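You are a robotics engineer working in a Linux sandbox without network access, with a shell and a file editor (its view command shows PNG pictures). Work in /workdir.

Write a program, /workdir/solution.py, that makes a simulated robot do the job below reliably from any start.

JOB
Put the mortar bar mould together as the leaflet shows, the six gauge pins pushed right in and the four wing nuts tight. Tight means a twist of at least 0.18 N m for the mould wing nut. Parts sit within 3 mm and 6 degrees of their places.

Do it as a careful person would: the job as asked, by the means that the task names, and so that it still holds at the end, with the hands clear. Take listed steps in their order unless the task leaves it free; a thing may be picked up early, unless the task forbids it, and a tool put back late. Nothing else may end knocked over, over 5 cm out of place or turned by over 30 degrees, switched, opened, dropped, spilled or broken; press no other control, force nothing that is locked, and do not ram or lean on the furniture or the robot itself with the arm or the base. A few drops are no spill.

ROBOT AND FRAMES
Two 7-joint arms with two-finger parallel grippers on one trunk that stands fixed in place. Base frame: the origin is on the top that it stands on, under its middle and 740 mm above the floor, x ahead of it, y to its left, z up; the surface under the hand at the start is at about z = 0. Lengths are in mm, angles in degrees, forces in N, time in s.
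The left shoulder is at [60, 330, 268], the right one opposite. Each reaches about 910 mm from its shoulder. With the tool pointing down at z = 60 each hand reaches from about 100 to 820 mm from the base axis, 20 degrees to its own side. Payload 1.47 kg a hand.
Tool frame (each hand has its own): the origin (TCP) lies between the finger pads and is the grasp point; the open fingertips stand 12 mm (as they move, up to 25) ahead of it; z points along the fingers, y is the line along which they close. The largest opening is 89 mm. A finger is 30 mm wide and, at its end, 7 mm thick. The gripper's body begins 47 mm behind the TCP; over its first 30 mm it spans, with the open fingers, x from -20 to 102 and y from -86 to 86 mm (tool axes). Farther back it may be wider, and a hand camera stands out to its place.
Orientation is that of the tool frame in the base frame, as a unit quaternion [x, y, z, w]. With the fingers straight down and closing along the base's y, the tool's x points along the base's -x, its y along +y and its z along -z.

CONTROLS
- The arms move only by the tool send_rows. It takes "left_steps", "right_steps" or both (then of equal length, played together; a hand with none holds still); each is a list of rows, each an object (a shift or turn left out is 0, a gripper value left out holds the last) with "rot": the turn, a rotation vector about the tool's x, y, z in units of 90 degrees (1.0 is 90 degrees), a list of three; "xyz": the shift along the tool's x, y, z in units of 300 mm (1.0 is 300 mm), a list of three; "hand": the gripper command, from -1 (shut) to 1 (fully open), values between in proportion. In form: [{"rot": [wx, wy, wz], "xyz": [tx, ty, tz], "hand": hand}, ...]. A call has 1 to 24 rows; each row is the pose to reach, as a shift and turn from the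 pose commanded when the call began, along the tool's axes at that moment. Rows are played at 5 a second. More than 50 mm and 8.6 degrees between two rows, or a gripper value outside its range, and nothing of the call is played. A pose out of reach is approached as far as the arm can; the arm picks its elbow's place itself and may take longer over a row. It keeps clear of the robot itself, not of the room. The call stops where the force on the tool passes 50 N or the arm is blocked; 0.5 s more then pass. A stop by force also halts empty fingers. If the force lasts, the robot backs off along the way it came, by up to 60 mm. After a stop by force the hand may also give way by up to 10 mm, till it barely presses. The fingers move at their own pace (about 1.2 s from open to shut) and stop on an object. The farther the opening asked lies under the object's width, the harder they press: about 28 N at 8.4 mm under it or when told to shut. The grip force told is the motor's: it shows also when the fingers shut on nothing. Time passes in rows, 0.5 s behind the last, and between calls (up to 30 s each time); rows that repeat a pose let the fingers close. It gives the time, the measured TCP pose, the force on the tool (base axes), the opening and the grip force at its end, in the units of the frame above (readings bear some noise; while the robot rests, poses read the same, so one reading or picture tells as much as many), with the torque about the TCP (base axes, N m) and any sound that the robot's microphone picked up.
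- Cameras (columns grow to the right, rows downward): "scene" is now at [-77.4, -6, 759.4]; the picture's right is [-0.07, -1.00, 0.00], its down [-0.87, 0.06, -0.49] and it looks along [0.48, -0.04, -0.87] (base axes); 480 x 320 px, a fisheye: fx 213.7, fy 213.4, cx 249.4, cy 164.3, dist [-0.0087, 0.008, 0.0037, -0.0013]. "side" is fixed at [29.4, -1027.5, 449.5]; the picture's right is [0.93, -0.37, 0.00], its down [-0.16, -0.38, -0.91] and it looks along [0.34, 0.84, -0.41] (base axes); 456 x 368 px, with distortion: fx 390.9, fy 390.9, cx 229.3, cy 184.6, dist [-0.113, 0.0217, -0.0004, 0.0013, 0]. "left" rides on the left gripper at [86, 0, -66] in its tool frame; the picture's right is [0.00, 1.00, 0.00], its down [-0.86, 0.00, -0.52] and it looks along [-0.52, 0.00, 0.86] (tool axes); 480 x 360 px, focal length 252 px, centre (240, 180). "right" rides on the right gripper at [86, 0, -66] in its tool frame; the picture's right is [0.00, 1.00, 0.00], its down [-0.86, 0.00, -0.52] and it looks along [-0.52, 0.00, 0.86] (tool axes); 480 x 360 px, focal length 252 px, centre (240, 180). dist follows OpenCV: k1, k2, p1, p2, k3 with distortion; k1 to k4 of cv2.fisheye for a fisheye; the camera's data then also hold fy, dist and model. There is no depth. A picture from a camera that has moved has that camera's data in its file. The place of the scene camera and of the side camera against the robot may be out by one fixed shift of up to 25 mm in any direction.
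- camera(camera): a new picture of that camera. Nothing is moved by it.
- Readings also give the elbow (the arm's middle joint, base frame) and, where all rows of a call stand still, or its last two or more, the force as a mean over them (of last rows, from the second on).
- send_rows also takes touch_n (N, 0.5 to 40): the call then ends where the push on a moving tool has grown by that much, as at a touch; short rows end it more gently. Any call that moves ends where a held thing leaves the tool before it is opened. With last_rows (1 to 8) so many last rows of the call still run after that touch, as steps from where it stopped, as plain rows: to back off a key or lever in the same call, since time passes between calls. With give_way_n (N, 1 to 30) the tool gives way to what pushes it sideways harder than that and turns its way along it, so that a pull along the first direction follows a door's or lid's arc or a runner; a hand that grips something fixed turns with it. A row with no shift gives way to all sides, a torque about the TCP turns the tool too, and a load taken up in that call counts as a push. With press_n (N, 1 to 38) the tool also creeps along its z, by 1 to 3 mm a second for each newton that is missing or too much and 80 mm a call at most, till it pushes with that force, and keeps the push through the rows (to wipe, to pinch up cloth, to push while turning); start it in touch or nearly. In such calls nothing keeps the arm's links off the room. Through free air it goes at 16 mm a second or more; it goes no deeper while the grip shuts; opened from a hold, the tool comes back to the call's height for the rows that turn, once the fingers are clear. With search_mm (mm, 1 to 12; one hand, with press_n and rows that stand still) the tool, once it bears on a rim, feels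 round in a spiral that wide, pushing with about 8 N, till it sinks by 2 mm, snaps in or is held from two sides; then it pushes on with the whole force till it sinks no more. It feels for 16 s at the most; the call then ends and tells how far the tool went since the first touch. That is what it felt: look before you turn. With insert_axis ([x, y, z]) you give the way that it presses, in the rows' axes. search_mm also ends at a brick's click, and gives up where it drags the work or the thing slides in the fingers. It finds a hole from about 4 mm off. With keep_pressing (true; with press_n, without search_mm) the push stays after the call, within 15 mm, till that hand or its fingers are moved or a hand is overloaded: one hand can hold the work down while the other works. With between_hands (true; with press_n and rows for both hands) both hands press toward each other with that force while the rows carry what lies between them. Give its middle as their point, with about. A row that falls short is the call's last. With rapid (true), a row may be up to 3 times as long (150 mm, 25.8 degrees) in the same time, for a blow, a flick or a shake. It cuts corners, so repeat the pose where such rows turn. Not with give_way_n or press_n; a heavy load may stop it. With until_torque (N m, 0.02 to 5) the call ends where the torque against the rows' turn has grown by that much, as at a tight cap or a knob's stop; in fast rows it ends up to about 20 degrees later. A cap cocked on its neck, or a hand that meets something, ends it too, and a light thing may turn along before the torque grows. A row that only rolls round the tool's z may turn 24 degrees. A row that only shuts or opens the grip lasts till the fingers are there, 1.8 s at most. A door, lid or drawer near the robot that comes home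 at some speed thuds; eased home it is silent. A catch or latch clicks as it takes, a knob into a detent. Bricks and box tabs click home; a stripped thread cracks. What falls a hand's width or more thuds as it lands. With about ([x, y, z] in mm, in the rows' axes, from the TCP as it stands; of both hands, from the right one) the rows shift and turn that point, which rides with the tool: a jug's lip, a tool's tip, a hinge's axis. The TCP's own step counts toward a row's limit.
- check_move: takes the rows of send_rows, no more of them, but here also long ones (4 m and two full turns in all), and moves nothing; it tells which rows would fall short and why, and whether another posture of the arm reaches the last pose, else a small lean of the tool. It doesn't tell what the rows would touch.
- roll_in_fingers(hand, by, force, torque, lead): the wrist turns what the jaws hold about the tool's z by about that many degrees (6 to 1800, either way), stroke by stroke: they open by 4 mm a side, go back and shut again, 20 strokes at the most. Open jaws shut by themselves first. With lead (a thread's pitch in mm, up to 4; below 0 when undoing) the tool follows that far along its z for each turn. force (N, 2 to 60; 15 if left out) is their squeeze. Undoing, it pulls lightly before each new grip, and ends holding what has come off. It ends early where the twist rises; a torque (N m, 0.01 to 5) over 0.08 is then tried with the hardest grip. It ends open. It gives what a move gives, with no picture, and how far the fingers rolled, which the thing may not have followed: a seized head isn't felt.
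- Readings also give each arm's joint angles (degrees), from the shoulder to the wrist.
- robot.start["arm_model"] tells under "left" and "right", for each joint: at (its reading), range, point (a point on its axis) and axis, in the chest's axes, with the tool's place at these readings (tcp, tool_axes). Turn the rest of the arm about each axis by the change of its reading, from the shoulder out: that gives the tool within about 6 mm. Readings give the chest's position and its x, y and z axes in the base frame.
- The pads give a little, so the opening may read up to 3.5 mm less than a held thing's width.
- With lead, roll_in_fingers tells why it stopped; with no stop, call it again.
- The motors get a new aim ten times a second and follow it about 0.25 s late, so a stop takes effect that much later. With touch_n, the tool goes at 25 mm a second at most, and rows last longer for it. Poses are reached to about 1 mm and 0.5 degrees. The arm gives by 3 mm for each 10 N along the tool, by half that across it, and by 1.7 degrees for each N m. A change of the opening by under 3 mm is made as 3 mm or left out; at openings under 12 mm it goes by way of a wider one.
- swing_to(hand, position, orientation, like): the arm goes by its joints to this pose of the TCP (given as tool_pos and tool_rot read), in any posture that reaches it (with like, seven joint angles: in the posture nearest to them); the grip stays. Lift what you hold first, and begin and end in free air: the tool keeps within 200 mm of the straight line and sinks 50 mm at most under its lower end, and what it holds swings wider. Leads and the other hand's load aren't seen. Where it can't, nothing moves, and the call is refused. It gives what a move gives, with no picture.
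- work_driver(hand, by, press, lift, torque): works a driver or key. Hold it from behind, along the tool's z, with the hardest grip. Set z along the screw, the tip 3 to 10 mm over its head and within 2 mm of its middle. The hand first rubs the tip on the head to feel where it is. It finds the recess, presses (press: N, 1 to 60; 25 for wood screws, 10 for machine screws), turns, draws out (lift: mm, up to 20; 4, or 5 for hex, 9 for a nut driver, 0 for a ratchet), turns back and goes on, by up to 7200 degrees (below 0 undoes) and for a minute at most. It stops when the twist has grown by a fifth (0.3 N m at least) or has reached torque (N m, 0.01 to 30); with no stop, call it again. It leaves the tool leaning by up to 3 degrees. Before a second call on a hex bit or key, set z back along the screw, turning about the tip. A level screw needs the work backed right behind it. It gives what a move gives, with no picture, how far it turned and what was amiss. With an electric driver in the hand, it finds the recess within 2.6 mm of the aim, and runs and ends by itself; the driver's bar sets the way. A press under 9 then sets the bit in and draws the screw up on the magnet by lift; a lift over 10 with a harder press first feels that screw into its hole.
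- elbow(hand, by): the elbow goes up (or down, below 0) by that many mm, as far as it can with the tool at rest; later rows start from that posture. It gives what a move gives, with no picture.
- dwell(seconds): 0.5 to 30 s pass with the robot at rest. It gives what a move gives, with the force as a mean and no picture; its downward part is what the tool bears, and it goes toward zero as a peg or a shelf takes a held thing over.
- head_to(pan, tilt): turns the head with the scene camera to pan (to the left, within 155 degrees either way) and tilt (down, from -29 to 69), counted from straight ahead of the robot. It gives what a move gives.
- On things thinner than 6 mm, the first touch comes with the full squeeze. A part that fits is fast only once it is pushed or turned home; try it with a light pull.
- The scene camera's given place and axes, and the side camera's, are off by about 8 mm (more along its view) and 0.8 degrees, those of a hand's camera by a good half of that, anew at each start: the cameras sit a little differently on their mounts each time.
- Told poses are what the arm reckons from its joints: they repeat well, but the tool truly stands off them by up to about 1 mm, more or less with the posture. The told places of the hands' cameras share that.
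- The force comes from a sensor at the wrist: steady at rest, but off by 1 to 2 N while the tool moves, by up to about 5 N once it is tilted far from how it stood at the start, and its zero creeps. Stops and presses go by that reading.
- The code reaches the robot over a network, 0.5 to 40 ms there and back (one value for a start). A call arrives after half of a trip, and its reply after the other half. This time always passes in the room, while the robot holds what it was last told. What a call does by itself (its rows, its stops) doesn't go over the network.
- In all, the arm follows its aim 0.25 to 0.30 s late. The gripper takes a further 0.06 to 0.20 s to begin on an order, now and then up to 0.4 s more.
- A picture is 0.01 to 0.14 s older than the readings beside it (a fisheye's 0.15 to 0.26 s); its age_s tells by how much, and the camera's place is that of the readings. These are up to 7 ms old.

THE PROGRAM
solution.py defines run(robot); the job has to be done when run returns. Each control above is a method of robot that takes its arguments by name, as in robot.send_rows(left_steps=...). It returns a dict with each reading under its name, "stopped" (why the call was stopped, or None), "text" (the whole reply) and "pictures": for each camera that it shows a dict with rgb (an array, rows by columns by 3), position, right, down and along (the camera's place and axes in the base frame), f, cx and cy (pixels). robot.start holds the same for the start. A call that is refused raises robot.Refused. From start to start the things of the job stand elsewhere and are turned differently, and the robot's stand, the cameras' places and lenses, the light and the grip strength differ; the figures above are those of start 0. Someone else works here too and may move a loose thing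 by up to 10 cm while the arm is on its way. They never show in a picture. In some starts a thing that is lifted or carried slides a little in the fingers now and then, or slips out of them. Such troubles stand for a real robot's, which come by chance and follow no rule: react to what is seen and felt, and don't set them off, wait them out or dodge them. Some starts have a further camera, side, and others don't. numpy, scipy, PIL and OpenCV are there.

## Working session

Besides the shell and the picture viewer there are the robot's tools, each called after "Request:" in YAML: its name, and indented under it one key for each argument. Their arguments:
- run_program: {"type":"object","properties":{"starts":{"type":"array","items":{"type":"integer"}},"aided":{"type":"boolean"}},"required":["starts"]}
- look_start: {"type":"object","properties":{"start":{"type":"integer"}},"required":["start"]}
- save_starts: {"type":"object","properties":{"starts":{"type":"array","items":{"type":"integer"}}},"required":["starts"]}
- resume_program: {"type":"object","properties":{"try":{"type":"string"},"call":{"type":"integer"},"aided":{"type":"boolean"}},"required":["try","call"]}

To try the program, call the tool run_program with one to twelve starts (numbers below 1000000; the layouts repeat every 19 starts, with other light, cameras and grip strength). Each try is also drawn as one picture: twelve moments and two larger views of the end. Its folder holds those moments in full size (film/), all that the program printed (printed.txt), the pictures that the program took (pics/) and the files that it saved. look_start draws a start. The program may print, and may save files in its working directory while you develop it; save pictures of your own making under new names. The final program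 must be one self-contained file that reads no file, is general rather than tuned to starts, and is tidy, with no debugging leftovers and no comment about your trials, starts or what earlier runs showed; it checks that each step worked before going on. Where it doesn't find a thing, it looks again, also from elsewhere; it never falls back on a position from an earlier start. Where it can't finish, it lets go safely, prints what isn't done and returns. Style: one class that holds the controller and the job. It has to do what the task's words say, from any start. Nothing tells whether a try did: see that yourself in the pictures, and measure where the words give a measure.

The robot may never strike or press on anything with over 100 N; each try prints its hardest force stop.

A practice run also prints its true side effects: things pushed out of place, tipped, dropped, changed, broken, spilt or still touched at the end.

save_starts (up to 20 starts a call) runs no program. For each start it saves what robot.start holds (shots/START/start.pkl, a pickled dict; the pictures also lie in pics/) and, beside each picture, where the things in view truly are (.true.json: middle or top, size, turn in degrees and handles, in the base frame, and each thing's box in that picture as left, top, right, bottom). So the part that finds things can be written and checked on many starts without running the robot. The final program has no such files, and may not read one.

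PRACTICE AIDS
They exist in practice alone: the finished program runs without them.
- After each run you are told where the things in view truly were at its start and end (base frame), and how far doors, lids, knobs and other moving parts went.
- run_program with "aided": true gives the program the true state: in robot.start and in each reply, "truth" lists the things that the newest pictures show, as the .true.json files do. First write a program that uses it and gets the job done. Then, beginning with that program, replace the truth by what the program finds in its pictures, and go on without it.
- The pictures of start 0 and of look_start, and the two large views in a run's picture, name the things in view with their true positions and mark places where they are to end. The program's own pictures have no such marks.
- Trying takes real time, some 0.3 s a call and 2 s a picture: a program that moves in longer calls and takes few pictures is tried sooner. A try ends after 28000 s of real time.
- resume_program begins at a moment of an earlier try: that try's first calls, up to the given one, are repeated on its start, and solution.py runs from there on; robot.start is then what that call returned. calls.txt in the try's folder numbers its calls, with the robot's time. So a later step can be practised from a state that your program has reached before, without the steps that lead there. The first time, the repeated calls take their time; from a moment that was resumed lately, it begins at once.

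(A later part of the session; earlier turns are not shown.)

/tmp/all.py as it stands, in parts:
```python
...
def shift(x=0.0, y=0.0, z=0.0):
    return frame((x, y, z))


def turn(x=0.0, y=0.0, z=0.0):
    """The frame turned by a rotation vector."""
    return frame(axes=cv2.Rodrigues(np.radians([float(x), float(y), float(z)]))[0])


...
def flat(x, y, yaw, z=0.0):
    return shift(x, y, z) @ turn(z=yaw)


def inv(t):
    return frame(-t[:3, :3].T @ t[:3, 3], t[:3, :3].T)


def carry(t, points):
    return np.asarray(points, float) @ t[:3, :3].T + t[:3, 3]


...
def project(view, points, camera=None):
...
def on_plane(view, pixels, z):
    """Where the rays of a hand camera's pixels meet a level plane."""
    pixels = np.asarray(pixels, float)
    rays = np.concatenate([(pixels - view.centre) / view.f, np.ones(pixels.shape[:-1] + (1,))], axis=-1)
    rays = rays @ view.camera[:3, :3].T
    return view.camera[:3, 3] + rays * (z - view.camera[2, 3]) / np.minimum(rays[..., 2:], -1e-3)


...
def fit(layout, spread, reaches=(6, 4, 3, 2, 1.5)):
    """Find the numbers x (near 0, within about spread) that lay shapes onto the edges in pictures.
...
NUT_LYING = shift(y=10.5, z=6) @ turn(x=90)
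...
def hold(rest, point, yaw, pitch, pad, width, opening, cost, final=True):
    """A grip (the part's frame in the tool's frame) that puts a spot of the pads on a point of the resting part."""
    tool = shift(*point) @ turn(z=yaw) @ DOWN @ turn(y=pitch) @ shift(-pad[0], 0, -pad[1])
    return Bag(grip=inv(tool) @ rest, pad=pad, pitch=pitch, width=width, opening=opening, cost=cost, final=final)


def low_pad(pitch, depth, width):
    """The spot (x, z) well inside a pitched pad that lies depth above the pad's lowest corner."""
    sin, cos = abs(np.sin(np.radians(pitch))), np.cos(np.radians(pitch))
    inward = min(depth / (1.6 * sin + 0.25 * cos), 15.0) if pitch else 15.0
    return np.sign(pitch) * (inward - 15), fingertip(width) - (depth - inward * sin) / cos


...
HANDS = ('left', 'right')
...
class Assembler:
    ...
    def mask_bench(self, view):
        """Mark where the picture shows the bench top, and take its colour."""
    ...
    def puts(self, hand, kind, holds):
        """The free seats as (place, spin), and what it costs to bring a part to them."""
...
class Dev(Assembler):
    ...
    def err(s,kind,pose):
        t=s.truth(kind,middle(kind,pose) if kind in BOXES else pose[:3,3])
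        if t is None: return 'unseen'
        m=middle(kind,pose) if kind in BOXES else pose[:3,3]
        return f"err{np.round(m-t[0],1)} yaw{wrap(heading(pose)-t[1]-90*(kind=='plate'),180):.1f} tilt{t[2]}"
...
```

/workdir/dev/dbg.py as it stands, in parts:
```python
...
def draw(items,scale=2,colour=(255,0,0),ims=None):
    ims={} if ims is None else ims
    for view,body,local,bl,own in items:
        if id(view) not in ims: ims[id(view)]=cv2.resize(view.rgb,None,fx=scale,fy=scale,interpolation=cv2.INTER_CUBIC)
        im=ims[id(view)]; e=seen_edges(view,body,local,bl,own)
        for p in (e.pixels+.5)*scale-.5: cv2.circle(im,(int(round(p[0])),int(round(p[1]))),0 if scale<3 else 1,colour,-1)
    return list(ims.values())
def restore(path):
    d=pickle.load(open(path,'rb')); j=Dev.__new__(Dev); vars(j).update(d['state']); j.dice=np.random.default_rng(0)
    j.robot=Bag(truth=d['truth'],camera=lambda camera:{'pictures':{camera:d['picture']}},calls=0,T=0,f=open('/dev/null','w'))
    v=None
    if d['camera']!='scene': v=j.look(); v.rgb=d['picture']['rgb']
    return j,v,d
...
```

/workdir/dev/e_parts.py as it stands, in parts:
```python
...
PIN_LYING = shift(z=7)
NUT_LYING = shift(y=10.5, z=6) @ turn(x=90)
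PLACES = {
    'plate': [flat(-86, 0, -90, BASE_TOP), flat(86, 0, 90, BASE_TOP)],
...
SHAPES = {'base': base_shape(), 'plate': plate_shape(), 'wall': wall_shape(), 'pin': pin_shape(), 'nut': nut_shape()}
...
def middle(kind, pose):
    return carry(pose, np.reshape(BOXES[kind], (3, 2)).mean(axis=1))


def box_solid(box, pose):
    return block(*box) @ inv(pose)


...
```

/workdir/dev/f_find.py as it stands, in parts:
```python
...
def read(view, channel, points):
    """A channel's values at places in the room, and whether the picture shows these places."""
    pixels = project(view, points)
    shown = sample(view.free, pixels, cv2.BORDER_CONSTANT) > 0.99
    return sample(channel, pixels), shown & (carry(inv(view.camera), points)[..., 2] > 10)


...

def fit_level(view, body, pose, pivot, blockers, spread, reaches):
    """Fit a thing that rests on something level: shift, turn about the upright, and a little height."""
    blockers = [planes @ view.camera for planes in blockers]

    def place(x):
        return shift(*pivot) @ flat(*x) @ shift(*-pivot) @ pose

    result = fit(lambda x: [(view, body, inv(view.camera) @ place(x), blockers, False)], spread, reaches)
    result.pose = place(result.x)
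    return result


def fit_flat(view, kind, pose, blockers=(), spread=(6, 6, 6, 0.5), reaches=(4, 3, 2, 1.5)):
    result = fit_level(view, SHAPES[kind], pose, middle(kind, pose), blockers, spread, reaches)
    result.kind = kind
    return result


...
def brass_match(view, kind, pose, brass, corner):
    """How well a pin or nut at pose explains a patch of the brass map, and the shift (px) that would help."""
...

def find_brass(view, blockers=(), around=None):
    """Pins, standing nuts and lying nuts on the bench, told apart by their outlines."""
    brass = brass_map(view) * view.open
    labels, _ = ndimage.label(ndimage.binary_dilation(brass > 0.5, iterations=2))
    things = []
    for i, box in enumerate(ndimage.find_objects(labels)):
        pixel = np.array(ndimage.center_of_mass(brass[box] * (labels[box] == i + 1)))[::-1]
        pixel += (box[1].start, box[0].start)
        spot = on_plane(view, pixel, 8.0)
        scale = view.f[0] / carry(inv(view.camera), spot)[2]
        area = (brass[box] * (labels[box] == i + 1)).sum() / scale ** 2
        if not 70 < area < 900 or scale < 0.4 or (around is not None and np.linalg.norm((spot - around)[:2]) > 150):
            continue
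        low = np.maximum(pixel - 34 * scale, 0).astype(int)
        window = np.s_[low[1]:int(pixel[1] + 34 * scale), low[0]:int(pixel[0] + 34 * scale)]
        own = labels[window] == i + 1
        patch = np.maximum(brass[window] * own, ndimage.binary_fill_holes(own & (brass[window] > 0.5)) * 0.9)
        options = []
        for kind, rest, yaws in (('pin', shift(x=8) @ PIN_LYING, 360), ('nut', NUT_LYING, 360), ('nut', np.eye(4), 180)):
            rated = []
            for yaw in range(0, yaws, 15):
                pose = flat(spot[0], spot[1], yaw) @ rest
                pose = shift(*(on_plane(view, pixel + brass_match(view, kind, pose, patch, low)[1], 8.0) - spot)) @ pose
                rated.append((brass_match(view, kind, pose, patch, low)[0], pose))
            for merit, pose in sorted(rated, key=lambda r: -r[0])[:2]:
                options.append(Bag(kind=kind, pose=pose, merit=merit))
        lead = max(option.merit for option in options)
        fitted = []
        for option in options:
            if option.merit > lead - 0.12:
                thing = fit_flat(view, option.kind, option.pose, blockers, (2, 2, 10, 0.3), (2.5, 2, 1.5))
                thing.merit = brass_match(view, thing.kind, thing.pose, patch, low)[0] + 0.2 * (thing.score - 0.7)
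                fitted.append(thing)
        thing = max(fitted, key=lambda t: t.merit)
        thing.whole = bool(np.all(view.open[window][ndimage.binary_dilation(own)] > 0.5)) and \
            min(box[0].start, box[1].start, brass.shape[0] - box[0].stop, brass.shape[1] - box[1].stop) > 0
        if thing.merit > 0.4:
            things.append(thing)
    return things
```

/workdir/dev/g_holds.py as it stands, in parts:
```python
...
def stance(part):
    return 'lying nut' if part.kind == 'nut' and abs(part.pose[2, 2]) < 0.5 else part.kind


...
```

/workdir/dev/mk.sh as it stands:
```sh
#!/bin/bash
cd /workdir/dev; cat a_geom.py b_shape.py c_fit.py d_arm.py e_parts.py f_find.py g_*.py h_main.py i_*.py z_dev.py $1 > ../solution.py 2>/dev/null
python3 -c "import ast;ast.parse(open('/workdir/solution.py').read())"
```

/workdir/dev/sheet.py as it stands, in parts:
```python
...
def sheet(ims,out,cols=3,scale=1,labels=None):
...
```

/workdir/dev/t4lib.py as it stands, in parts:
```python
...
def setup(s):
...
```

```bash
cd /workdir/dev && cat t4lib.py dbg.py v.py x.py w.py tr.sh t8.py; head -c 3500 ../sum.txt 2>/dev/null || head -c 3500 sum.txt; ls ../runs
```

```text
"offline: plan the whole job on true layouts"
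from dbg import *
LF=pickle.load(open('leaflets.pkl','rb'))
KIND={v:k for k,v in NAMES.items()}
def setup(s):
    j=Dev(Bag(start=dict(S(s)))); j.leaflet=LF[s]@shift(x=10)
    for t in layout(s):
        c=flat(*t['centre'][:2],t['yaw'])
        if t['name']=='mould base': j.base=c
        elif t['name'] in KIND:
            k=KIND[t['name']]; p={'plate':c@turn(z=90),'wall':c,'pin':c@shift(-4,0,7),'nut':c@NUT_LYING if t['tilt']>45 else c}[k]
            j.loose.append(Bag(kind=k,pose=p,trust=1,misses=0))
    for h in HANDS: j.now[h+'_joint angles']=REST; j.now[h+'_width']=40
    return j
import pickle,sys,glob,os,time,json
sys.path.insert(0,'/workdir/dev')
from sheet import sheet
open('/tmp/all.py','w').write(''.join(open(f).read() for f in sorted(glob.glob('/workdir/dev/[a-i]_*.py'))+['/workdir/dev/z_dev.py']))
exec(compile(open('/tmp/all.py').read(),'/tmp/all.py','exec'))
np.set_printoptions(precision=2,suppress=True,linewidth=200)
S=lambda s:pickle.load(open(f'/workdir/shots/{s}/start.pkl','rb'))
def draw(items,scale=2,colour=(255,0,0),ims=None):
    ims={} if ims is None else ims
    for view,body,local,bl,own in items:
        if id(view) not in ims: ims[id(view)]=cv2.resize(view.rgb,None,fx=scale,fy=scale,interpolation=cv2.INTER_CUBIC)
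        im=ims[id(view)]; e=seen_edges(view,body,local,bl,own)
        for p in (e.pixels+.5)*scale-.5: cv2.circle(im,(int(round(p[0])),int(round(p[1]))),0 if scale<3 else 1,colour,-1)
    return list(ims.values())
def restore(path):
    d=pickle.load(open(path,'rb')); j=Dev.__new__(Dev); vars(j).update(d['state']); j.dice=np.random.default_rng(0)
    j.robot=Bag(truth=d['truth'],camera=lambda camera:{'pictures':{camera:d['picture']}},calls=0,T=0,f=open('/dev/null','w'))
    v=None
    if d['camera']!='scene': v=j.look(); v.rgb=d['picture']['rgb']
    return j,v,d
def shots(run,word=''):
    out=[]
    for p in sorted(glob.glob(f'/workdir/runs/{run}/v*.pkl')):
        if word in ' '.join(pickle.load(open(p,'rb'))['where']): out.append(p)
    return out
def layout(s):
    "all true things of a layout"
    T={}
    for f in glob.glob(f'/workdir/shots/{s%19}/pics/*.true.json'):
        for t in json.load(open(f))['things']: T[tuple(t['centre'])]=t
    return list(T.values())
"python3 v.py run n n n : pictures with model overlay"
from dbg import *
run=sys.argv[1]; ims=[]; scale=int(os.environ.get('Z',1))
for n in sys.argv[2:]:
    j,v,d=restore(f'/workdir/runs/{run}/v{int(n):03d}.pkl'); C=inv(v.camera)
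    if os.environ.get('RAW'): ims.append(cv2.resize(v.rgb,None,fx=scale,fy=scale,interpolation=cv2.INTER_CUBIC)); continue
    try:
        if j.load: j.sight_load(v)
    except Mishap as m: print(m)
    r=j.fit_mould(v,(6,4,3,2,1.5)); print(n,d['where'],'mould',round(r.score,2),r.count)
    if r.score>.5: j.base,j.plates=r.base,r.plates
    I={}
    things=[(k,j.seat(k,i)) for k in('wall','pin') for i in j.fitted[k]]+[('plate',j.base@j.plates[i]) for i in j.fitted['plate']]
    bl=[p for k,t in things for p in placed_solids(SHAPES[k],C@t)]
    draw([(v,SHAPES['base'],C@j.base,bl,False)]+[(v,SHAPES[k],C@t,[],False) for k,t in things if k=='plate'],scale,(255,0,0),I)
    draw([(v,SHAPES[p.kind],C@p.pose,[],False) for p in j.loose],scale,(0,0,255),I)
    if j.load: draw([(v,SHAPES[j.load.kind],C@v.tool@j.load.grip,[],False)],scale,(255,255,0),I)
    ims+=list(I.values())
sheet(ims,'/workdir/pics/s.png',min(len(ims),3 if scale==1 else 2),1)
"python3 x.py run:n ... : crop round the loose part or load nearest to the tool, raw | overlay"
from dbg import *
ims=[]
for a in sys.argv[1:]:
    run,n=a.split(':'); j,v,d=restore(f'/workdir/runs/{run}/v{int(n):03d}.pkl'); C=inv(v.camera)
    if j.load: kind,pose=j.load.kind,v.tool@j.load.grip
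    else: p=min(j.loose,key=lambda p:np.linalg.norm((p.spot-carry(v.tool,(0,0,30)))[:2])); kind,pose=p.kind,p.pose
    c=project(v,middle(kind,pose)).round().astype(int); R=40; Z=4
    I={}; draw([(v,SHAPES[kind],C@pose,[],True)],Z,(0,255,255),I); im=np.pad(I[id(v)],((R*Z,R*Z),(R*Z,R*Z),(0,0)))
    ims.append(im[c[1]*Z:(c[1]+2*R)*Z,c[0]*Z:(c[0]+2*R)*Z].copy()); cv2.putText(ims[-1],a[9:],(2,14),0,.5,(255,0,0),1)
sheet(ims,'/workdir/pics/s.png',min(len(ims),4),1)
"python3 w.py run n n n : load overlay, cropped"
from dbg import *
run=sys.argv[1]; ims=[]
for n in sys.argv[2:]:
    j,v,d=restore(f'/workdir/runs/{run}/v{int(n):03d}.pkl'); C=inv(v.camera); g=j.load.grip; vars(j.load).setdefault('astray',False); vars(j.load).setdefault('taken',g)
    try: r=j.sight_load(v,'pick_up' in d['where'][-1:]); print(n,round(r.score,2),r.x.round(1),j.err(j.load.kind,v.tool@j.load.grip))
    except Mishap as m: print(m)
    fingers=[box_solid(box,C@v.tool) for box in finger_boxes(v.width)]
    I={}; draw([(v,CLOSE_SHAPES[j.load.kind],C@v.tool@g,fingers,True)],4,(0,255,255),I)
    if j.load.grip is not g: draw([(v,CLOSE_SHAPES[j.load.kind],C@v.tool@j.load.grip,fingers,True)],4,(255,0,0),I)
    ims.append(I[id(v)][205*4:330*4,195*4:290*4])
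sheet(ims,'/workdir/pics/s.png',min(len(ims),4),1)
#!/bin/bash
# tr.sh run from to : compact trace
awk -v a=${2:-0} -v b=${3:-99999} '/^[0-9]/{n=$1} n>=a&&n<=b' /workdir/runs/$1/trace.txt | sed -E "s/ q \[[^]]*\]//; s/send_rows //; s/camera (left|right) //; s/\{\} //; s/, /,/g; s/'//g; s/ +/ /g" | cut -c1-${W:-170}
from dbg import *
def show(j,goal):
    arm=j.arms[j.hand]; start=j.reading('joint angles'); R=j.route(goal); print('route',np.array(R).round())
    a=start
    for g in R:
        J=a+np.outer(np.linspace(0,1,15),g-a); T=tool_frames(arm,J); path=T[:,:3,3]
        print('  bow',np.linalg.norm(path-np.linspace(path[0],path[-1],15),axis=1).max().round(),'z',path[:,2].round()[::2],'rot',round(swing_angle(T[0],T[-1])),'end',path[-1].round(),'room',j.arm_room(j.hand,J,j.bulk(30,j.load),j.room(),j.arm_spheres(HANDS[j.hand=='left'])).min().round()); a=g
j,v,d=restore('/workdir/runs/027_start1/v084.pkl'); j.now['right_joint angles']=[22,54,-4,59,-39,17,51]
seats,costs,joints=j.puts(j.hand,'wall',[j.load]); c=costs[0]+j.effort(j.hand,joints[0]); show(j,joints[0,c.argmin()])
p=shots('027_start1','level_bar')[-1]; j,v,d=restore(p); j.loads['right']=None; j.fitted['wall']={0,1,3}; j.now['right_joint angles']=[47,24,3,97,-10,70,-35]; j.now['right_width']=47
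pk=j.plan('wall'); print(pk.hand,pk.slide is not None); show(j,pk.joints)
j,v,d=restore('/workdir/runs/027_start3/v134.pkl'); sp=j.plan_relay(); show(j,sp.joints)
== start 0 ['scene', 'right', 'left', 'side'] [385.6, 67.5, 302.7] [377.7, -266.4, 349.1] [-0.1, -0.1, 268.0]
   end plate [135.0, -508.0, 20.0] [12.0, 200.0, 40.0] 166.0 0 
   end plate [260.0, 227.0, 20.0] [12.0, 200.0, 40.0] -12.0 0 
   gauge pin [295.0, -392.0, 7.0] [40.0, 16.0, 14.0] 110.0 0 
   gauge pin [326.0, 273.0, 7.0] [40.0, 16.0, 14.0] -171.0 0 
   gauge pin [408.0, 101.0, 7.0] [40.0, 16.0, 14.0] -147.0 0 
   gauge pin [471.0, 72.0, 7.0] [40.0, 16.0, 14.0] -44.0 0 
   gauge pin [476.0, -349.0, 7.0] [40.0, 16.0, 14.0] 177.0 0 
   gauge pin [484.0, -285.0, 7.0] [40.0, 16.0, 14.0] -114.0 0 
   mould base [313.0, -81.0, 33.0] [204.0, 216.0, 65.0] 82.0 0 
   mould wall [123.0, 64.0, 20.0] [165.0, 10.0, 40.0] 114.0 0 
   mould wall [258.0, -277.0, 20.0] [165.0, 10.0, 40.0] -16.0 0 
   mould wall [325.0, -512.0, 20.0] [165.0, 10.0, 40.0] 71.0 0 
   mould wall [579.0, 220.0, 20.0] [165.0, 10.0, 40.0] 80.0 0 
   mould wing nut [421.0, 162.0, 11.0] [36.0, 12.0, 21.0] -93.0 0 
   mould wing nut [478.0, -64.0, 6.0] [36.0, 12.0, 21.0] -139.0 90 
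   mould wing nut [489.0, -218.0, 6.0] [36.0, 12.0, 21.0] 91.0 90 
== start 1 ['scene', 'right', 'left', 'side'] [342.4, 190.1, 351.0] [665.5, -330.1, 216.5] [0.0, 0.0, 267.9]
   end plate [205.0, -205.0, 20.0] [12.0, 200.0, 40.0] 92.0 0 
   end plate [463.0, -189.0, 20.0] [12.0, 200.0, 40.0] -92.0 0 
   gauge pin [153.0, 52.0, 7.0] [40.0, 16.0, 14.0] -8.0 0 
   gauge pin [246.0, 176.0, 7.0] [40.0, 16.0, 14.0] 80.0 0 
   gauge pin [285.0, -18.0, 7.0] [40.0, 16.0, 14.0] -19.0 0 
   gauge pin [599.0, 118.0, 7.0] [40.0, 16.0, 14.0] 42.0 0 
   gauge pin [642.0, -38.0, 7.0] [40.0, 16.0, 14.0] 155.0 0 
   gauge pin [754.0, 103.0, 7.0] [40.0, 16.0, 14.0] -179.0 0 
   mould base [453.0, 46.0, 33.0] [204.0, 216.0, 65.0] 90.0 0 
   mould wall [93.0, 41.0, 20.0] [165.0, 10.0, 40.0] 97.0 0 
   mould wall [206.0, -142.0, 20.0] [165.0, 10.0, 40.0] 176.0 0 
   mould wall [753.0, -198.0, 20.0] [165.0, 10.0, 40.0] -163.0 0 
   mould wall [868.0, -57.0, 20.0] [165.0, 10.0, 40.0] 175.0 0 
   mould wing nut [251.0, 119.0, 6.0] [36.0, 12.0, 21.0] 132.0 90 
   mould wing nut [324.0, 187.0, 6.0] [36.0, 12.0, 21.0] -179.0 90 
   mould wing nut [672.0, 131.0, 11.0] [36.0, 12.0, 21.0] -37.0 0 
== start 2 ['scene', 'right', 'left', 'side'] [383.0, 80.0, 322.1] [402.5, -292.4, 280.5] [0.1, -0.0, 268.1]
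   end plate [238.0, 269.0, 20.0] [12.0, 200.0, 40.0] 28.0 0 
   end plate [282.0, -258.0, 20.0] [12.0, 200.0, 40.0] 94.0 0 
   gauge pin [164.0, -430.0, 7.0] [40.0, 16.0, 14.0] -69.0 0 
   gauge pin [325.0, 137.0, 7.0] [40.0, 16.0, 14.0] 84.0 0 
   gauge pin [343.0, 232.0, 7.0] [40.0, 16.0, 14.0] -110.0 0 
   gauge pin [417.0, -258.0, 7.0] [40.0, 16.0, 14.0] 64.0 0 
   gauge pin [433.0, -342.0, 7.0] [40.0, 16.0, 14.0] 74.0 0 
   gauge pin [466.0, 204.0, 7.0] [40.0, 16.0, 14.0] -107.0 0 
   mould base [301.0, -62.0, 33.0] [204.0, 216.0, 65.0] 13.0 0 
   mould wall [88.0, 93.0, 20.0] [165.0, 10.0, 40.0] 81.0 0 
   mould wall [119.0, -156.0, 20.0] [165.0, 10.0, 40.0] 86.0 0 
   mould wall [532.0, -460.0, 20.0] [165.0, 10.0, 40.0] 1.0 0 
   mould wall [585.0, 200.0, 20.0] [165.0, 10.0, 40.0] -19.0 0 
   mould wing nut [461.0, -92.0, 11.0] [36.0, 12.0, 21.0] -114.0 0 
   mould wing nut [467.0, -200.0, 6.0] [36.0, 12.0, 21.0] 1.0 90 
   mould wing nut [480.0, 87.0, 6.0] [36.0, 12.0, 21.0] 160.0 90 
== start 3 ['scene', 'right', 'left', 'side'] [394.7, 241.3, 337.8] [372.2, -121.5, 320.4] [-0.0, -0.1, 267.8]
   end plate [241.0, 1002_start0
003_start0
004_start0
005_start0
006_start0
007_start0
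008_start0
009_start0
009_start11
009_start5
010_start0
011_start0
012_start0
013_start0
014_start0
015_start0
016_start0
017_start0
018_start0
019_start0
020_start0
021_start0
022_start0
023_start0
024_start0
025_start0
026_start0
027_start0
027_start1
027_start2
027_start3
028_start3
```

```bash
cd /workdir/dev && cat > t9.py <<'E'
from t4lib import *
holds=[hold(NUT_LYING,(0,-4,6),-90,p,low_pad(p,5.2,36),36,50,0) for p in (8,0,-6,-12,-24,-35)]
for s in range(19):
    j=setup(s); j.loose=[]; j.fitted={'plate':{0,1},'wall':{0,1,2,3},'pin':set(range(6)),'nut':set()}
    out=[]
    for i in range(4):
        j.fitted['nut']=set(range(4))-{i}
        r=[]
        for h in HANDS:
            c=j.puts(h,'nut',holds)[1].min(axis=1); r.append(''.join('.' if not np.isfinite(x) else str(int(min(x,9))) for x in c))
        out.append('/'.join(r))
    print(s,j.base[:2,3],out)
E
python3 t9.py
```

```text
0 [313. -81.] ['....10/.00000', '.11110/.21.21', '.10000/.00.10', '.11.11/.21210']
1 [453.  46.] ['.11.10/.00000', '.00000/.11300', '.....0/.....0', '.22210/....00']
2 [301. -62.] ['.12..0/.11210', '.33.10/.22220', '....10/.10000', '.00000/.11000']
3 [346.  -4.] ['.33210/.11.11', '.11210/.22.10', '..1.10/.00000', '.00000/.11.10']
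4 [344. -61.] ['..1..0/.11100', '..3..0/.11411', '.00000/.00.10', '.31.10/.11.20']
5 [287. 239.] ['.00000/..3..0', '.01000/.....0', '.23..3/.....0', '.00000/.21.00']
6 [379. 202.] ['.11411/.....0', '.00000/.....0', '.11100/.10100', '.00400/.00000']
7 [356. -48.] ['.00000/.00000', '..0.10/.00000', '.22.10/.31100', '..3..0/.11100']
8 [324. -47.] ['.11211/.21210', '.10000/.00.10', '.11100/.11.11', '..1.10/.00000']
9 [465. -18.] ['.00000/.11..0', '..1..0/.....0', '.11100/.00000', '..1100/.11.11']
10 [286. 255.] ['.11001/.11.00', '.12341/.....0', '.00000/.00000', '.00000/.....0']
11 [ 373. -220.] ['..1110/.11.11', '....00/.00000', '.....0/.00000', '....10/.01100']
12 [322. 200.] ['.00000/.....0', '.00000/....10', '.00000/.....0', '.22.31/.....0']
13 [341.   1.] ['.11.11/.21100', '.11100/..1.10', '.22110/.11.11', '.21.10/.00000']
14 [337. -19.] ['.00000/.30.10', '.11.10/.00000', '.11210/.22210', '....20/.11310']
15 [ 396. -195.] ['....10/.11.11', '..1.00/.00000', '.....0/.00000', '.....0/.00.10']
16 [ 379. -128.] ['.....0/.00100', '.....0/.11100', '....10/.01.00', '.11100/.11.10']
17 [338. -87.] ['.....0/.11211', '.11.00/.10000', '.....0/.00000', '.10000/.00000']
18 [313.  29.] ['.00.00/.00000', '....10/.11.11', '.00000/..0.10', '.21.21/.12210']
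```

```bash
cd /workdir/dev && grep -E "MISHAP|PICK|STEP|ASIDE" ../runs/027_start0/trace.txt | tail -45 | cut -c1-170; grep -n "camera" ../runs/027_start0/trace.txt | awk '$1+0>0' | tail -42 | cut -c1-110
```

```text
   # PICK left pin [ 294. -391.    7.] 15 32 True 5.9
   # STEP fit_next ('pin',) True 729.0
   # STEP inspect_pins (0,) True 732.9
   # STEP inspect_pins (1,) True 735.7
   # PICK left nut [420. 163.  11.] 0 30 True 0.7
   # STEP fit_next ('nut',) True 775.3
   # PICK right lying nut [ 488. -218.    6.] 0 50 True 2.0
   # MISHAP Mishap('the nut is not clear to see') ['advance', 'fit_next', 'pick_up', 'pick_up', 'grasp']
   # PICK right lying nut [ 488. -221.    6.] 0 50 True 4.9
   # STEP fit_next ('nut',) True 827.8
   # PICK right lying nut [ 531. -155.    6.] 0 50 False 21.7
   # ASIDE lying nut False 1
   # STEP fit_next ('nut',) False 860.8
   # PICK right lying nut [320. 120.   6.] -35 50 True 2.5
   # MISHAP Mishap('the nut is not clear to see') ['advance', 'fit_next', 'pick_up', 'pick_up', 'grasp']
   # PICK right lying nut [319. 121.   6.] -35 50 True 5.8
   # MISHAP Mishap('the nut was not caught') ['advance', 'fit_next', 'pick_up', 'pick_up', 'grasp']
   # PICK right lying nut [319. 120.   6.] -35 50 True 8.9
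   # MISHAP Mishap('the nut is not where it was') ['advance', 'fit_next', 'pick_up', 'pick_up', 'grasp', 'locate']
   # PICK left lying nut [318. 129.   6.] -35 50 True 12.5
   # MISHAP Mishap('the nut was not caught') ['advance', 'fit_next', 'pick_up', 'pick_up', 'grasp']
   # PICK left lying nut [317. 130.   6.] -24 50 True 15.1
   # MISHAP Mishap('the nut is not where it was') ['advance', 'fit_next', 'pick_up', 'pick_up', 'grasp', 'locate']
   # PICK left lying nut [311. 136.   6.] 0 50 True 18.5
   # ASIDE lying nut True 1
   # STEP fit_next ('nut',) False 953.8
   # PICK left lying nut [400. 120.   6.] -35 50 True 17.6
   # MISHAP Mishap('the nut was not caught') ['advance', 'fit_next', 'pick_up', 'pick_up', 'grasp']
   # PICK left lying nut [400. 119.   6.] -24 50 True 21.0
   # MISHAP Mishap('the nut is not where it was') ['advance', 'fit_next', 'pick_up', 'pick_up', 'grasp', 'locate']
   # PICK left lying nut [478. -65.   6.] 0 50 False 21.6
   # ASIDE lying nut False 1
   # STEP fit_next ('nut',) False 1005.6
   # PICK left lying nut [280. 120.   6.] -35 50 True 2.4
   # MISHAP Mishap('the nut is not clear to see') ['advance', 'fit_next', 'pick_up', 'pick_up', 'grasp']
   # PICK left lying nut [279. 120.   6.] -35 50 True 5.1
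   # MISHAP Mishap('the nut was not caught') ['advance', 'fit_next', 'pick_up', 'pick_up', 'grasp']
   # PICK left lying nut [280. 119.   6.] -35 50 True 8.2
   # MISHAP Mishap('the nut is not where it was') ['advance', 'fit_next', 'pick_up', 'pick_up', 'grasp', 'locate']
   # PICK right lying nut [275. 122.   6.] -35 50 True 12.7
   # MISHAP Mishap('the nut has slid in the fingers') ['advance', 'fit_next', 'deliver']
   # ASIDE lying nut True 2
   # STEP fit_next ('nut',) False 1081.7
   # PICK left lying nut [280. 120.   6.] -35 50 True 12.1
   # MISHAP Mishap('something is in the way of the nut') ['advance', 'fit_next', 'pick_up', 'pick_up', 'grasp']
583:444 camera left v104 ['fit_next', 'pick_up', 'pick_up']
586:446 camera left v105 ['advance', 'fit_next', 'deliver']
602:458 camera right v106 ['pick_up', 'grasp', 'locate']
605:461 camera right v107 ['pick_up', 'pick_up', 'grasp']
612:466 camera right v108 ['pick_up', 'grasp', 'locate']
615:469 camera right v109 ['pick_up', 'pick_up', 'grasp']
620:474 camera right v110 ['fit_next', 'pick_up', 'pick_up']
625:478 camera right v111 ['advance', 'fit_next', 'deliver']
639:488 camera right v112 ['pick_up', 'grasp', 'locate']
642:491 camera right v113 ['pick_up', 'pick_up', 'grasp']
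647:496 camera right v114 ['fit_next', 'pick_up', 'pick_up']
651:498 camera right v115 ['deliver', 'set_aside', 'set_aside']
662:506 camera right v116 ['pick_up', 'grasp', 'locate']
665:509 camera right v117 ['pick_up', 'pick_up', 'grasp']
672:514 camera right v118 ['pick_up', 'grasp', 'locate']
675:517 camera right v119 ['pick_up', 'pick_up', 'grasp']
686:526 camera right v120 ['pick_up', 'grasp', 'locate']
694:532 camera left v121 ['pick_up', 'grasp', 'locate']
697:535 camera left v122 ['pick_up', 'pick_up', 'grasp']
708:544 camera left v123 ['pick_up', 'grasp', 'locate']
712:546 camera left v124 ['pick_up', 'grasp', 'locate']
715:549 camera left v125 ['pick_up', 'pick_up', 'grasp']
720:554 camera left v126 ['fit_next', 'pick_up', 'pick_up']
724:556 camera left v127 ['deliver', 'set_aside', 'set_aside']
735:564 camera left v128 ['pick_up', 'grasp', 'locate']
738:567 camera left v129 ['pick_up', 'pick_up', 'grasp']
749:576 camera left v130 ['pick_up', 'grasp', 'locate']
753:578 camera left v131 ['pick_up', 'grasp', 'locate']
756:581 camera left v132 ['pick_up', 'pick_up', 'grasp']
761:586 camera left v133 ['fit_next', 'pick_up', 'pick_up']
765:588 camera left v134 ['deliver', 'set_aside', 'set_aside']
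776:596 camera left v135 ['pick_up', 'grasp', 'locate']
779:599 camera left v136 ['pick_up', 'pick_up', 'grasp']
786:604 camera left v137 ['pick_up', 'grasp', 'locate']
789:607 camera left v138 ['pick_up', 'pick_up', 'grasp']
800:616 camera left v139 ['pick_up', 'grasp', 'locate']
807:621 camera right v140 ['pick_up', 'grasp', 'locate']
810:624 camera right v141 ['pick_up', 'pick_up', 'grasp']
815:629 camera right v142 ['fit_next', 'pick_up', 'pick_up']
818:631 camera right v143 ['advance', 'fit_next', 'deliver']
824:633 camera right v144 ['deliver', 'set_aside', 'set_aside']
836:642 camera left v145 ['pick_up', 'grasp', 'locate']
```

```bash
cd /workdir/dev && cp -r /workdir/dev /workdir/dev_bak1 && python3 - <<'E'
import re
def sub(f,a,b,n=1):
    s=open(f).read(); assert s.count(a)>=1,(f,a); open(f,'w').write(s.replace(a,b) if n==0 else s.replace(a,b,n))
sub('f_find.py','''def fit_level(view, body, pose, pivot, blockers, spread, reaches):
    """Fit a thing that rests on something level: shift, turn about the upright, and a little height."""
    blockers = [planes @ view.camera for planes in blockers]

    def place(x):
        return shift(*pivot) @ flat(*x) @ shift(*-pivot) @ pose

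    result = fit(lambda x: [(view, body, inv(view.camera) @ place(x), blockers, False)], spread, reaches)
    result.pose = place(result.x)
    return result


def fit_flat(view, kind, pose, blockers=(), spread=(6, 6, 6, 0.5), reaches=(4, 3, 2, 1.5)):
    result = fit_level(view, SHAPES[kind], pose, middle(kind, pose), blockers, spread, reaches)
    result.kind = kind
    return result
''','''def fit_level(view, body, pose, pivot, blockers, spread, reaches, roll=0.0):
    """Fit a thing that rests on something level: shift, turn, a little height, and maybe a roll about its own z."""
    blockers = [planes @ view.camera for planes in blockers]

    def place(x):
        return shift(*pivot) @ flat(*x[:4]) @ shift(*-pivot) @ pose

    result = fit(lambda x: [(view, body, inv(view.camera) @ place(x) @ turn(z=roll + sum(x[4:])), blockers, False)],
                 spread, reaches)
    result.pose, result.roll = place(result.x), roll + sum(result.x[4:])
    return result


def fit_flat(view, kind, pose, blockers, spread, reaches, rolls=NUT_ROLLS):
    """The pose found is a level one; a lying nut may have rolled from it till a wing touches the bench."""
    rolls, spread = (rolls, spread + (3,)) if is_lying(kind, pose) else ((0,), spread)
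    fits = [fit_level(view, SHAPES[kind], pose, middle(kind, pose), blockers, spread, reaches, roll) for roll in rolls]
    result = max(fits, key=lambda found: found.score)
    result.kind = kind
    return result
''')
sub('e_parts.py','''PLACES = {''','''NUT_ROLLS = (0, -7, 7, -14, 14)
PLACES = {''')
sub('e_parts.py','''def box_solid(box, pose):''','''def is_lying(kind, pose):
    return kind == 'nut' and abs(pose[2, 2]) < 0.5


def box_solid(box, pose):''')
sub('g_holds.py',"""'lying nut' if part.kind == 'nut' and abs(part.pose[2, 2]) < 0.5 else part.kind""","""'lying nut' if is_lying(part.kind, part.pose) else part.kind""")
sub('f_find.py','''        options = []
        for kind, rest, yaws in (('pin', shift(x=8) @ PIN_LYING, 360), ('nut', NUT_LYING, 360), ('nut', np.eye(4), 180)):
            rated = []
            for yaw in range(0, yaws, 15):
                pose = flat(spot[0], spot[1], yaw) @ rest
                pose = shift(*(on_plane(view, pixel + brass_match(view, kind, pose, patch, low)[1], 8.0) - spot)) @ pose
                rated.append((brass_match(view, kind, pose, patch, low)[0], pose))
            for merit, pose in sorted(rated, key=lambda r: -r[0])[:2]:
                options.append(Bag(kind=kind, pose=pose, merit=merit))
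        lead = max(option.merit for option in options)
        fitted = []
        for option in options:
            if option.merit > lead - 0.12:
                thing = fit_flat(view, option.kind, option.pose, blockers, (2, 2, 10, 0.3), (2.5, 2, 1.5))
                thing.merit = brass_match(view, thing.kind, thing.pose, patch, low)[0] + 0.2 * (thing.score - 0.7)
                fitted.append(thing)
''','''        options = []
        for kind, rest, yaws, roll in BRASS_RESTS:
            rated = []
            for yaw in range(0, yaws, 15):
                pose = flat(spot[0], spot[1], yaw) @ rest
                aside = brass_match(view, kind, pose @ turn(z=roll), patch, low)[1]
                pose = shift(*(on_plane(view, pixel + aside, 8.0) - spot)) @ pose
                rated.append((brass_match(view, kind, pose @ turn(z=roll), patch, low)[0], pose))
            for merit, pose in sorted(rated, key=lambda r: -r[0])[:2]:
                options.append(Bag(kind=kind, pose=pose, roll=roll, merit=merit))
        lead = max(option.merit for option in options)
        fitted = []
        for option in options:
            if option.merit > lead - 0.12:
                thing = fit_flat(view, option.kind, option.pose, blockers, (2, 2, 10, 0.3), (2.5, 2, 1.5), [option.roll])
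                thing.merit = brass_match(view, thing.kind, thing.pose @ turn(z=thing.roll), patch, low)[0]
                thing.merit += 0.2 * (thing.score - 0.7)
                fitted.append(thing)
''')
sub('f_find.py','''def find_brass(view''','''BRASS_RESTS = [('pin', shift(x=8) @ PIN_LYING, 360, 0), ('nut', np.eye(4), 180, 0)]
BRASS_RESTS += [('nut', NUT_LYING, 360, roll) for roll in (0, -13, 13)]


def find_brass(view''')
E
cat > t10.py <<'E'
"lying nut pictures: refit with roll"
from dbg import *
ims=[]
for a in sys.argv[1:]:
    run,n=a.split(':'); j,v,d=restore(f'/workdir/runs/027_start{run}/v{int(n):03d}.pkl'); C=inv(v.camera)
    p=min(j.loose,key=lambda p:np.linalg.norm((p.spot-carry(v.tool,(0,0,30)))[:2]))
    j.mask_bench(v); t0=time.time()
    F=[q for q in find_brass(v,[],p.spot) if np.linalg.norm(middle(q.kind,q.pose)-p.spot)<25]; t1=time.time()
    r=fit_flat(v,'nut',p.pose,[],(3,3,4,.3),(6,4,3,2,1.5))
    print(a,d['where'][-1],f'fit {r.score:.2f} roll {r.roll:.1f}',j.err('nut',r.pose),'| brass',[(q.kind,round(q.merit,2),round(q.score,2),round(q.roll,1),j.err('nut',q.pose)) for q in F],round(t1-t0,1))
    pose=r.pose@turn(z=r.roll); c=project(v,middle('nut',pose)).round().astype(int); R=40; Z=4
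    I={}; draw([(v,SHAPES['nut'],C@pose,[],True)],Z,(0,255,255),I); im=np.pad(I[id(v)],((R*Z,R*Z),(R*Z,R*Z),(0,0)))
    ims.append(im[c[1]*Z:(c[1]+2*R)*Z,c[0]*Z:(c[0]+2*R)*Z].copy()); cv2.putText(ims[-1],a,(2,14),0,.5,(255,0,0),1)
sheet(ims,'/workdir/pics/s.png',min(len(ims),4),1)
E
python3 t10.py 0:106 0:107 0:108 0:109 0:116 0:117 0:119 0:120 0:122 0:125 0:129 0:136
```

```text
0:106 locate fit 0.72 roll -5.7 err[-1.8  0.3  0. ] yaw2.1 tilt90 | brass [('nut', np.float64(0.56), 0.46, np.float64(-0.1), 'err[-1.2 -3.  -0. ] yaw17.9 tilt90')] 0.3
0:107 grasp fit 0.41 roll -13.3 err[-1.2 -1.  -0. ] yaw15.6 tilt90 | brass [('nut', np.float64(0.89), 0.65, np.float64(-0.7), 'err[-1.4 -0.2  0. ] yaw-1.1 tilt90')] 0.3
0:108 locate fit 0.54 roll -13.7 err[-1.4 -1.4  0. ] yaw12.4 tilt90 | brass [('nut', np.float64(0.86), 0.74, np.float64(-0.2), 'err[-1.8 -0.3  0. ] yaw-0.6 tilt90')] 0.2
0:109 grasp fit 0.68 roll -0.1 err[-1.5  0.1  0.1] yaw-1.5 tilt90 | brass [('nut', np.float64(0.83), 0.67, np.float64(0.4), 'err[-1.4  0.1  0. ] yaw-1.9 tilt90')] 0.4
0:116 locate fit 0.73 roll -11.0 err[-95.5 130.2 -63. ] yaw2.7 tilt0 | brass [('nut', np.float64(0.86), 0.72, np.float64(-12.0), 'err[-95.5 130.2 -62.9] yaw3.0 tilt0')] 0.1
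0:117 grasp fit 0.72 roll -10.5 err[-95.7 130.4 -63. ] yaw-3.0 tilt0 | brass [('nut', np.float64(0.83), 0.76, np.float64(-12.6), 'err[-95.5 130.3 -63. ] yaw-0.6 tilt0')] 0.2
0:119 grasp fit 0.78 roll -12.6 err[-95.3 130.2 -63. ] yaw-0.1 tilt0 | brass [('nut', np.float64(0.83), 0.78, np.float64(-13.0), 'err[-95.2 130.2 -62.9] yaw0.6 tilt0')] 0.2
0:120 locate fit 0.37 roll 13.8 err[-97.1 130.3 -63. ] yaw-7.4 tilt0 | brass [('nut', np.float64(0.8), 0.64, np.float64(-13.2), 'err[-98.3 139.3 -63. ] yaw39.0 tilt0')] 0.1
0:122 grasp fit 0.75 roll -12.8 err[-1.5  0.8  0.1] yaw-3.5 tilt90 | brass [('nut', np.float64(0.84), 0.76, np.float64(-13.0), 'err[-1.5  0.8  0.1] yaw-2.7 tilt90')] 0.2
0:125 grasp fit 0.78 roll -12.5 err[-0.3  1.1 -0. ] yaw-1.3 tilt90 | brass [('nut', np.float64(0.93), 0.78, np.float64(-12.6), 'err[-0.3  1.1 -0. ] yaw-1.0 tilt90')] 0.1
0:129 grasp fit 0.76 roll -12.5 err[-15.3 127.5 -63. ] yaw87.2 tilt0 | brass [('nut', np.float64(0.85), 0.75, np.float64(-13.4), 'err[-15.3 128.  -62.9] yaw-89.1 tilt0')] 0.2
0:136 grasp fit 0.70 roll -11.7 err[-1.1  0.   0. ] yaw-5.4 tilt90 | brass [('nut', np.float64(0.84), 0.77, np.float64(-13.0), 'err[-0.9  0.2  0.1] yaw-2.1 tilt90')] 0.2
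```

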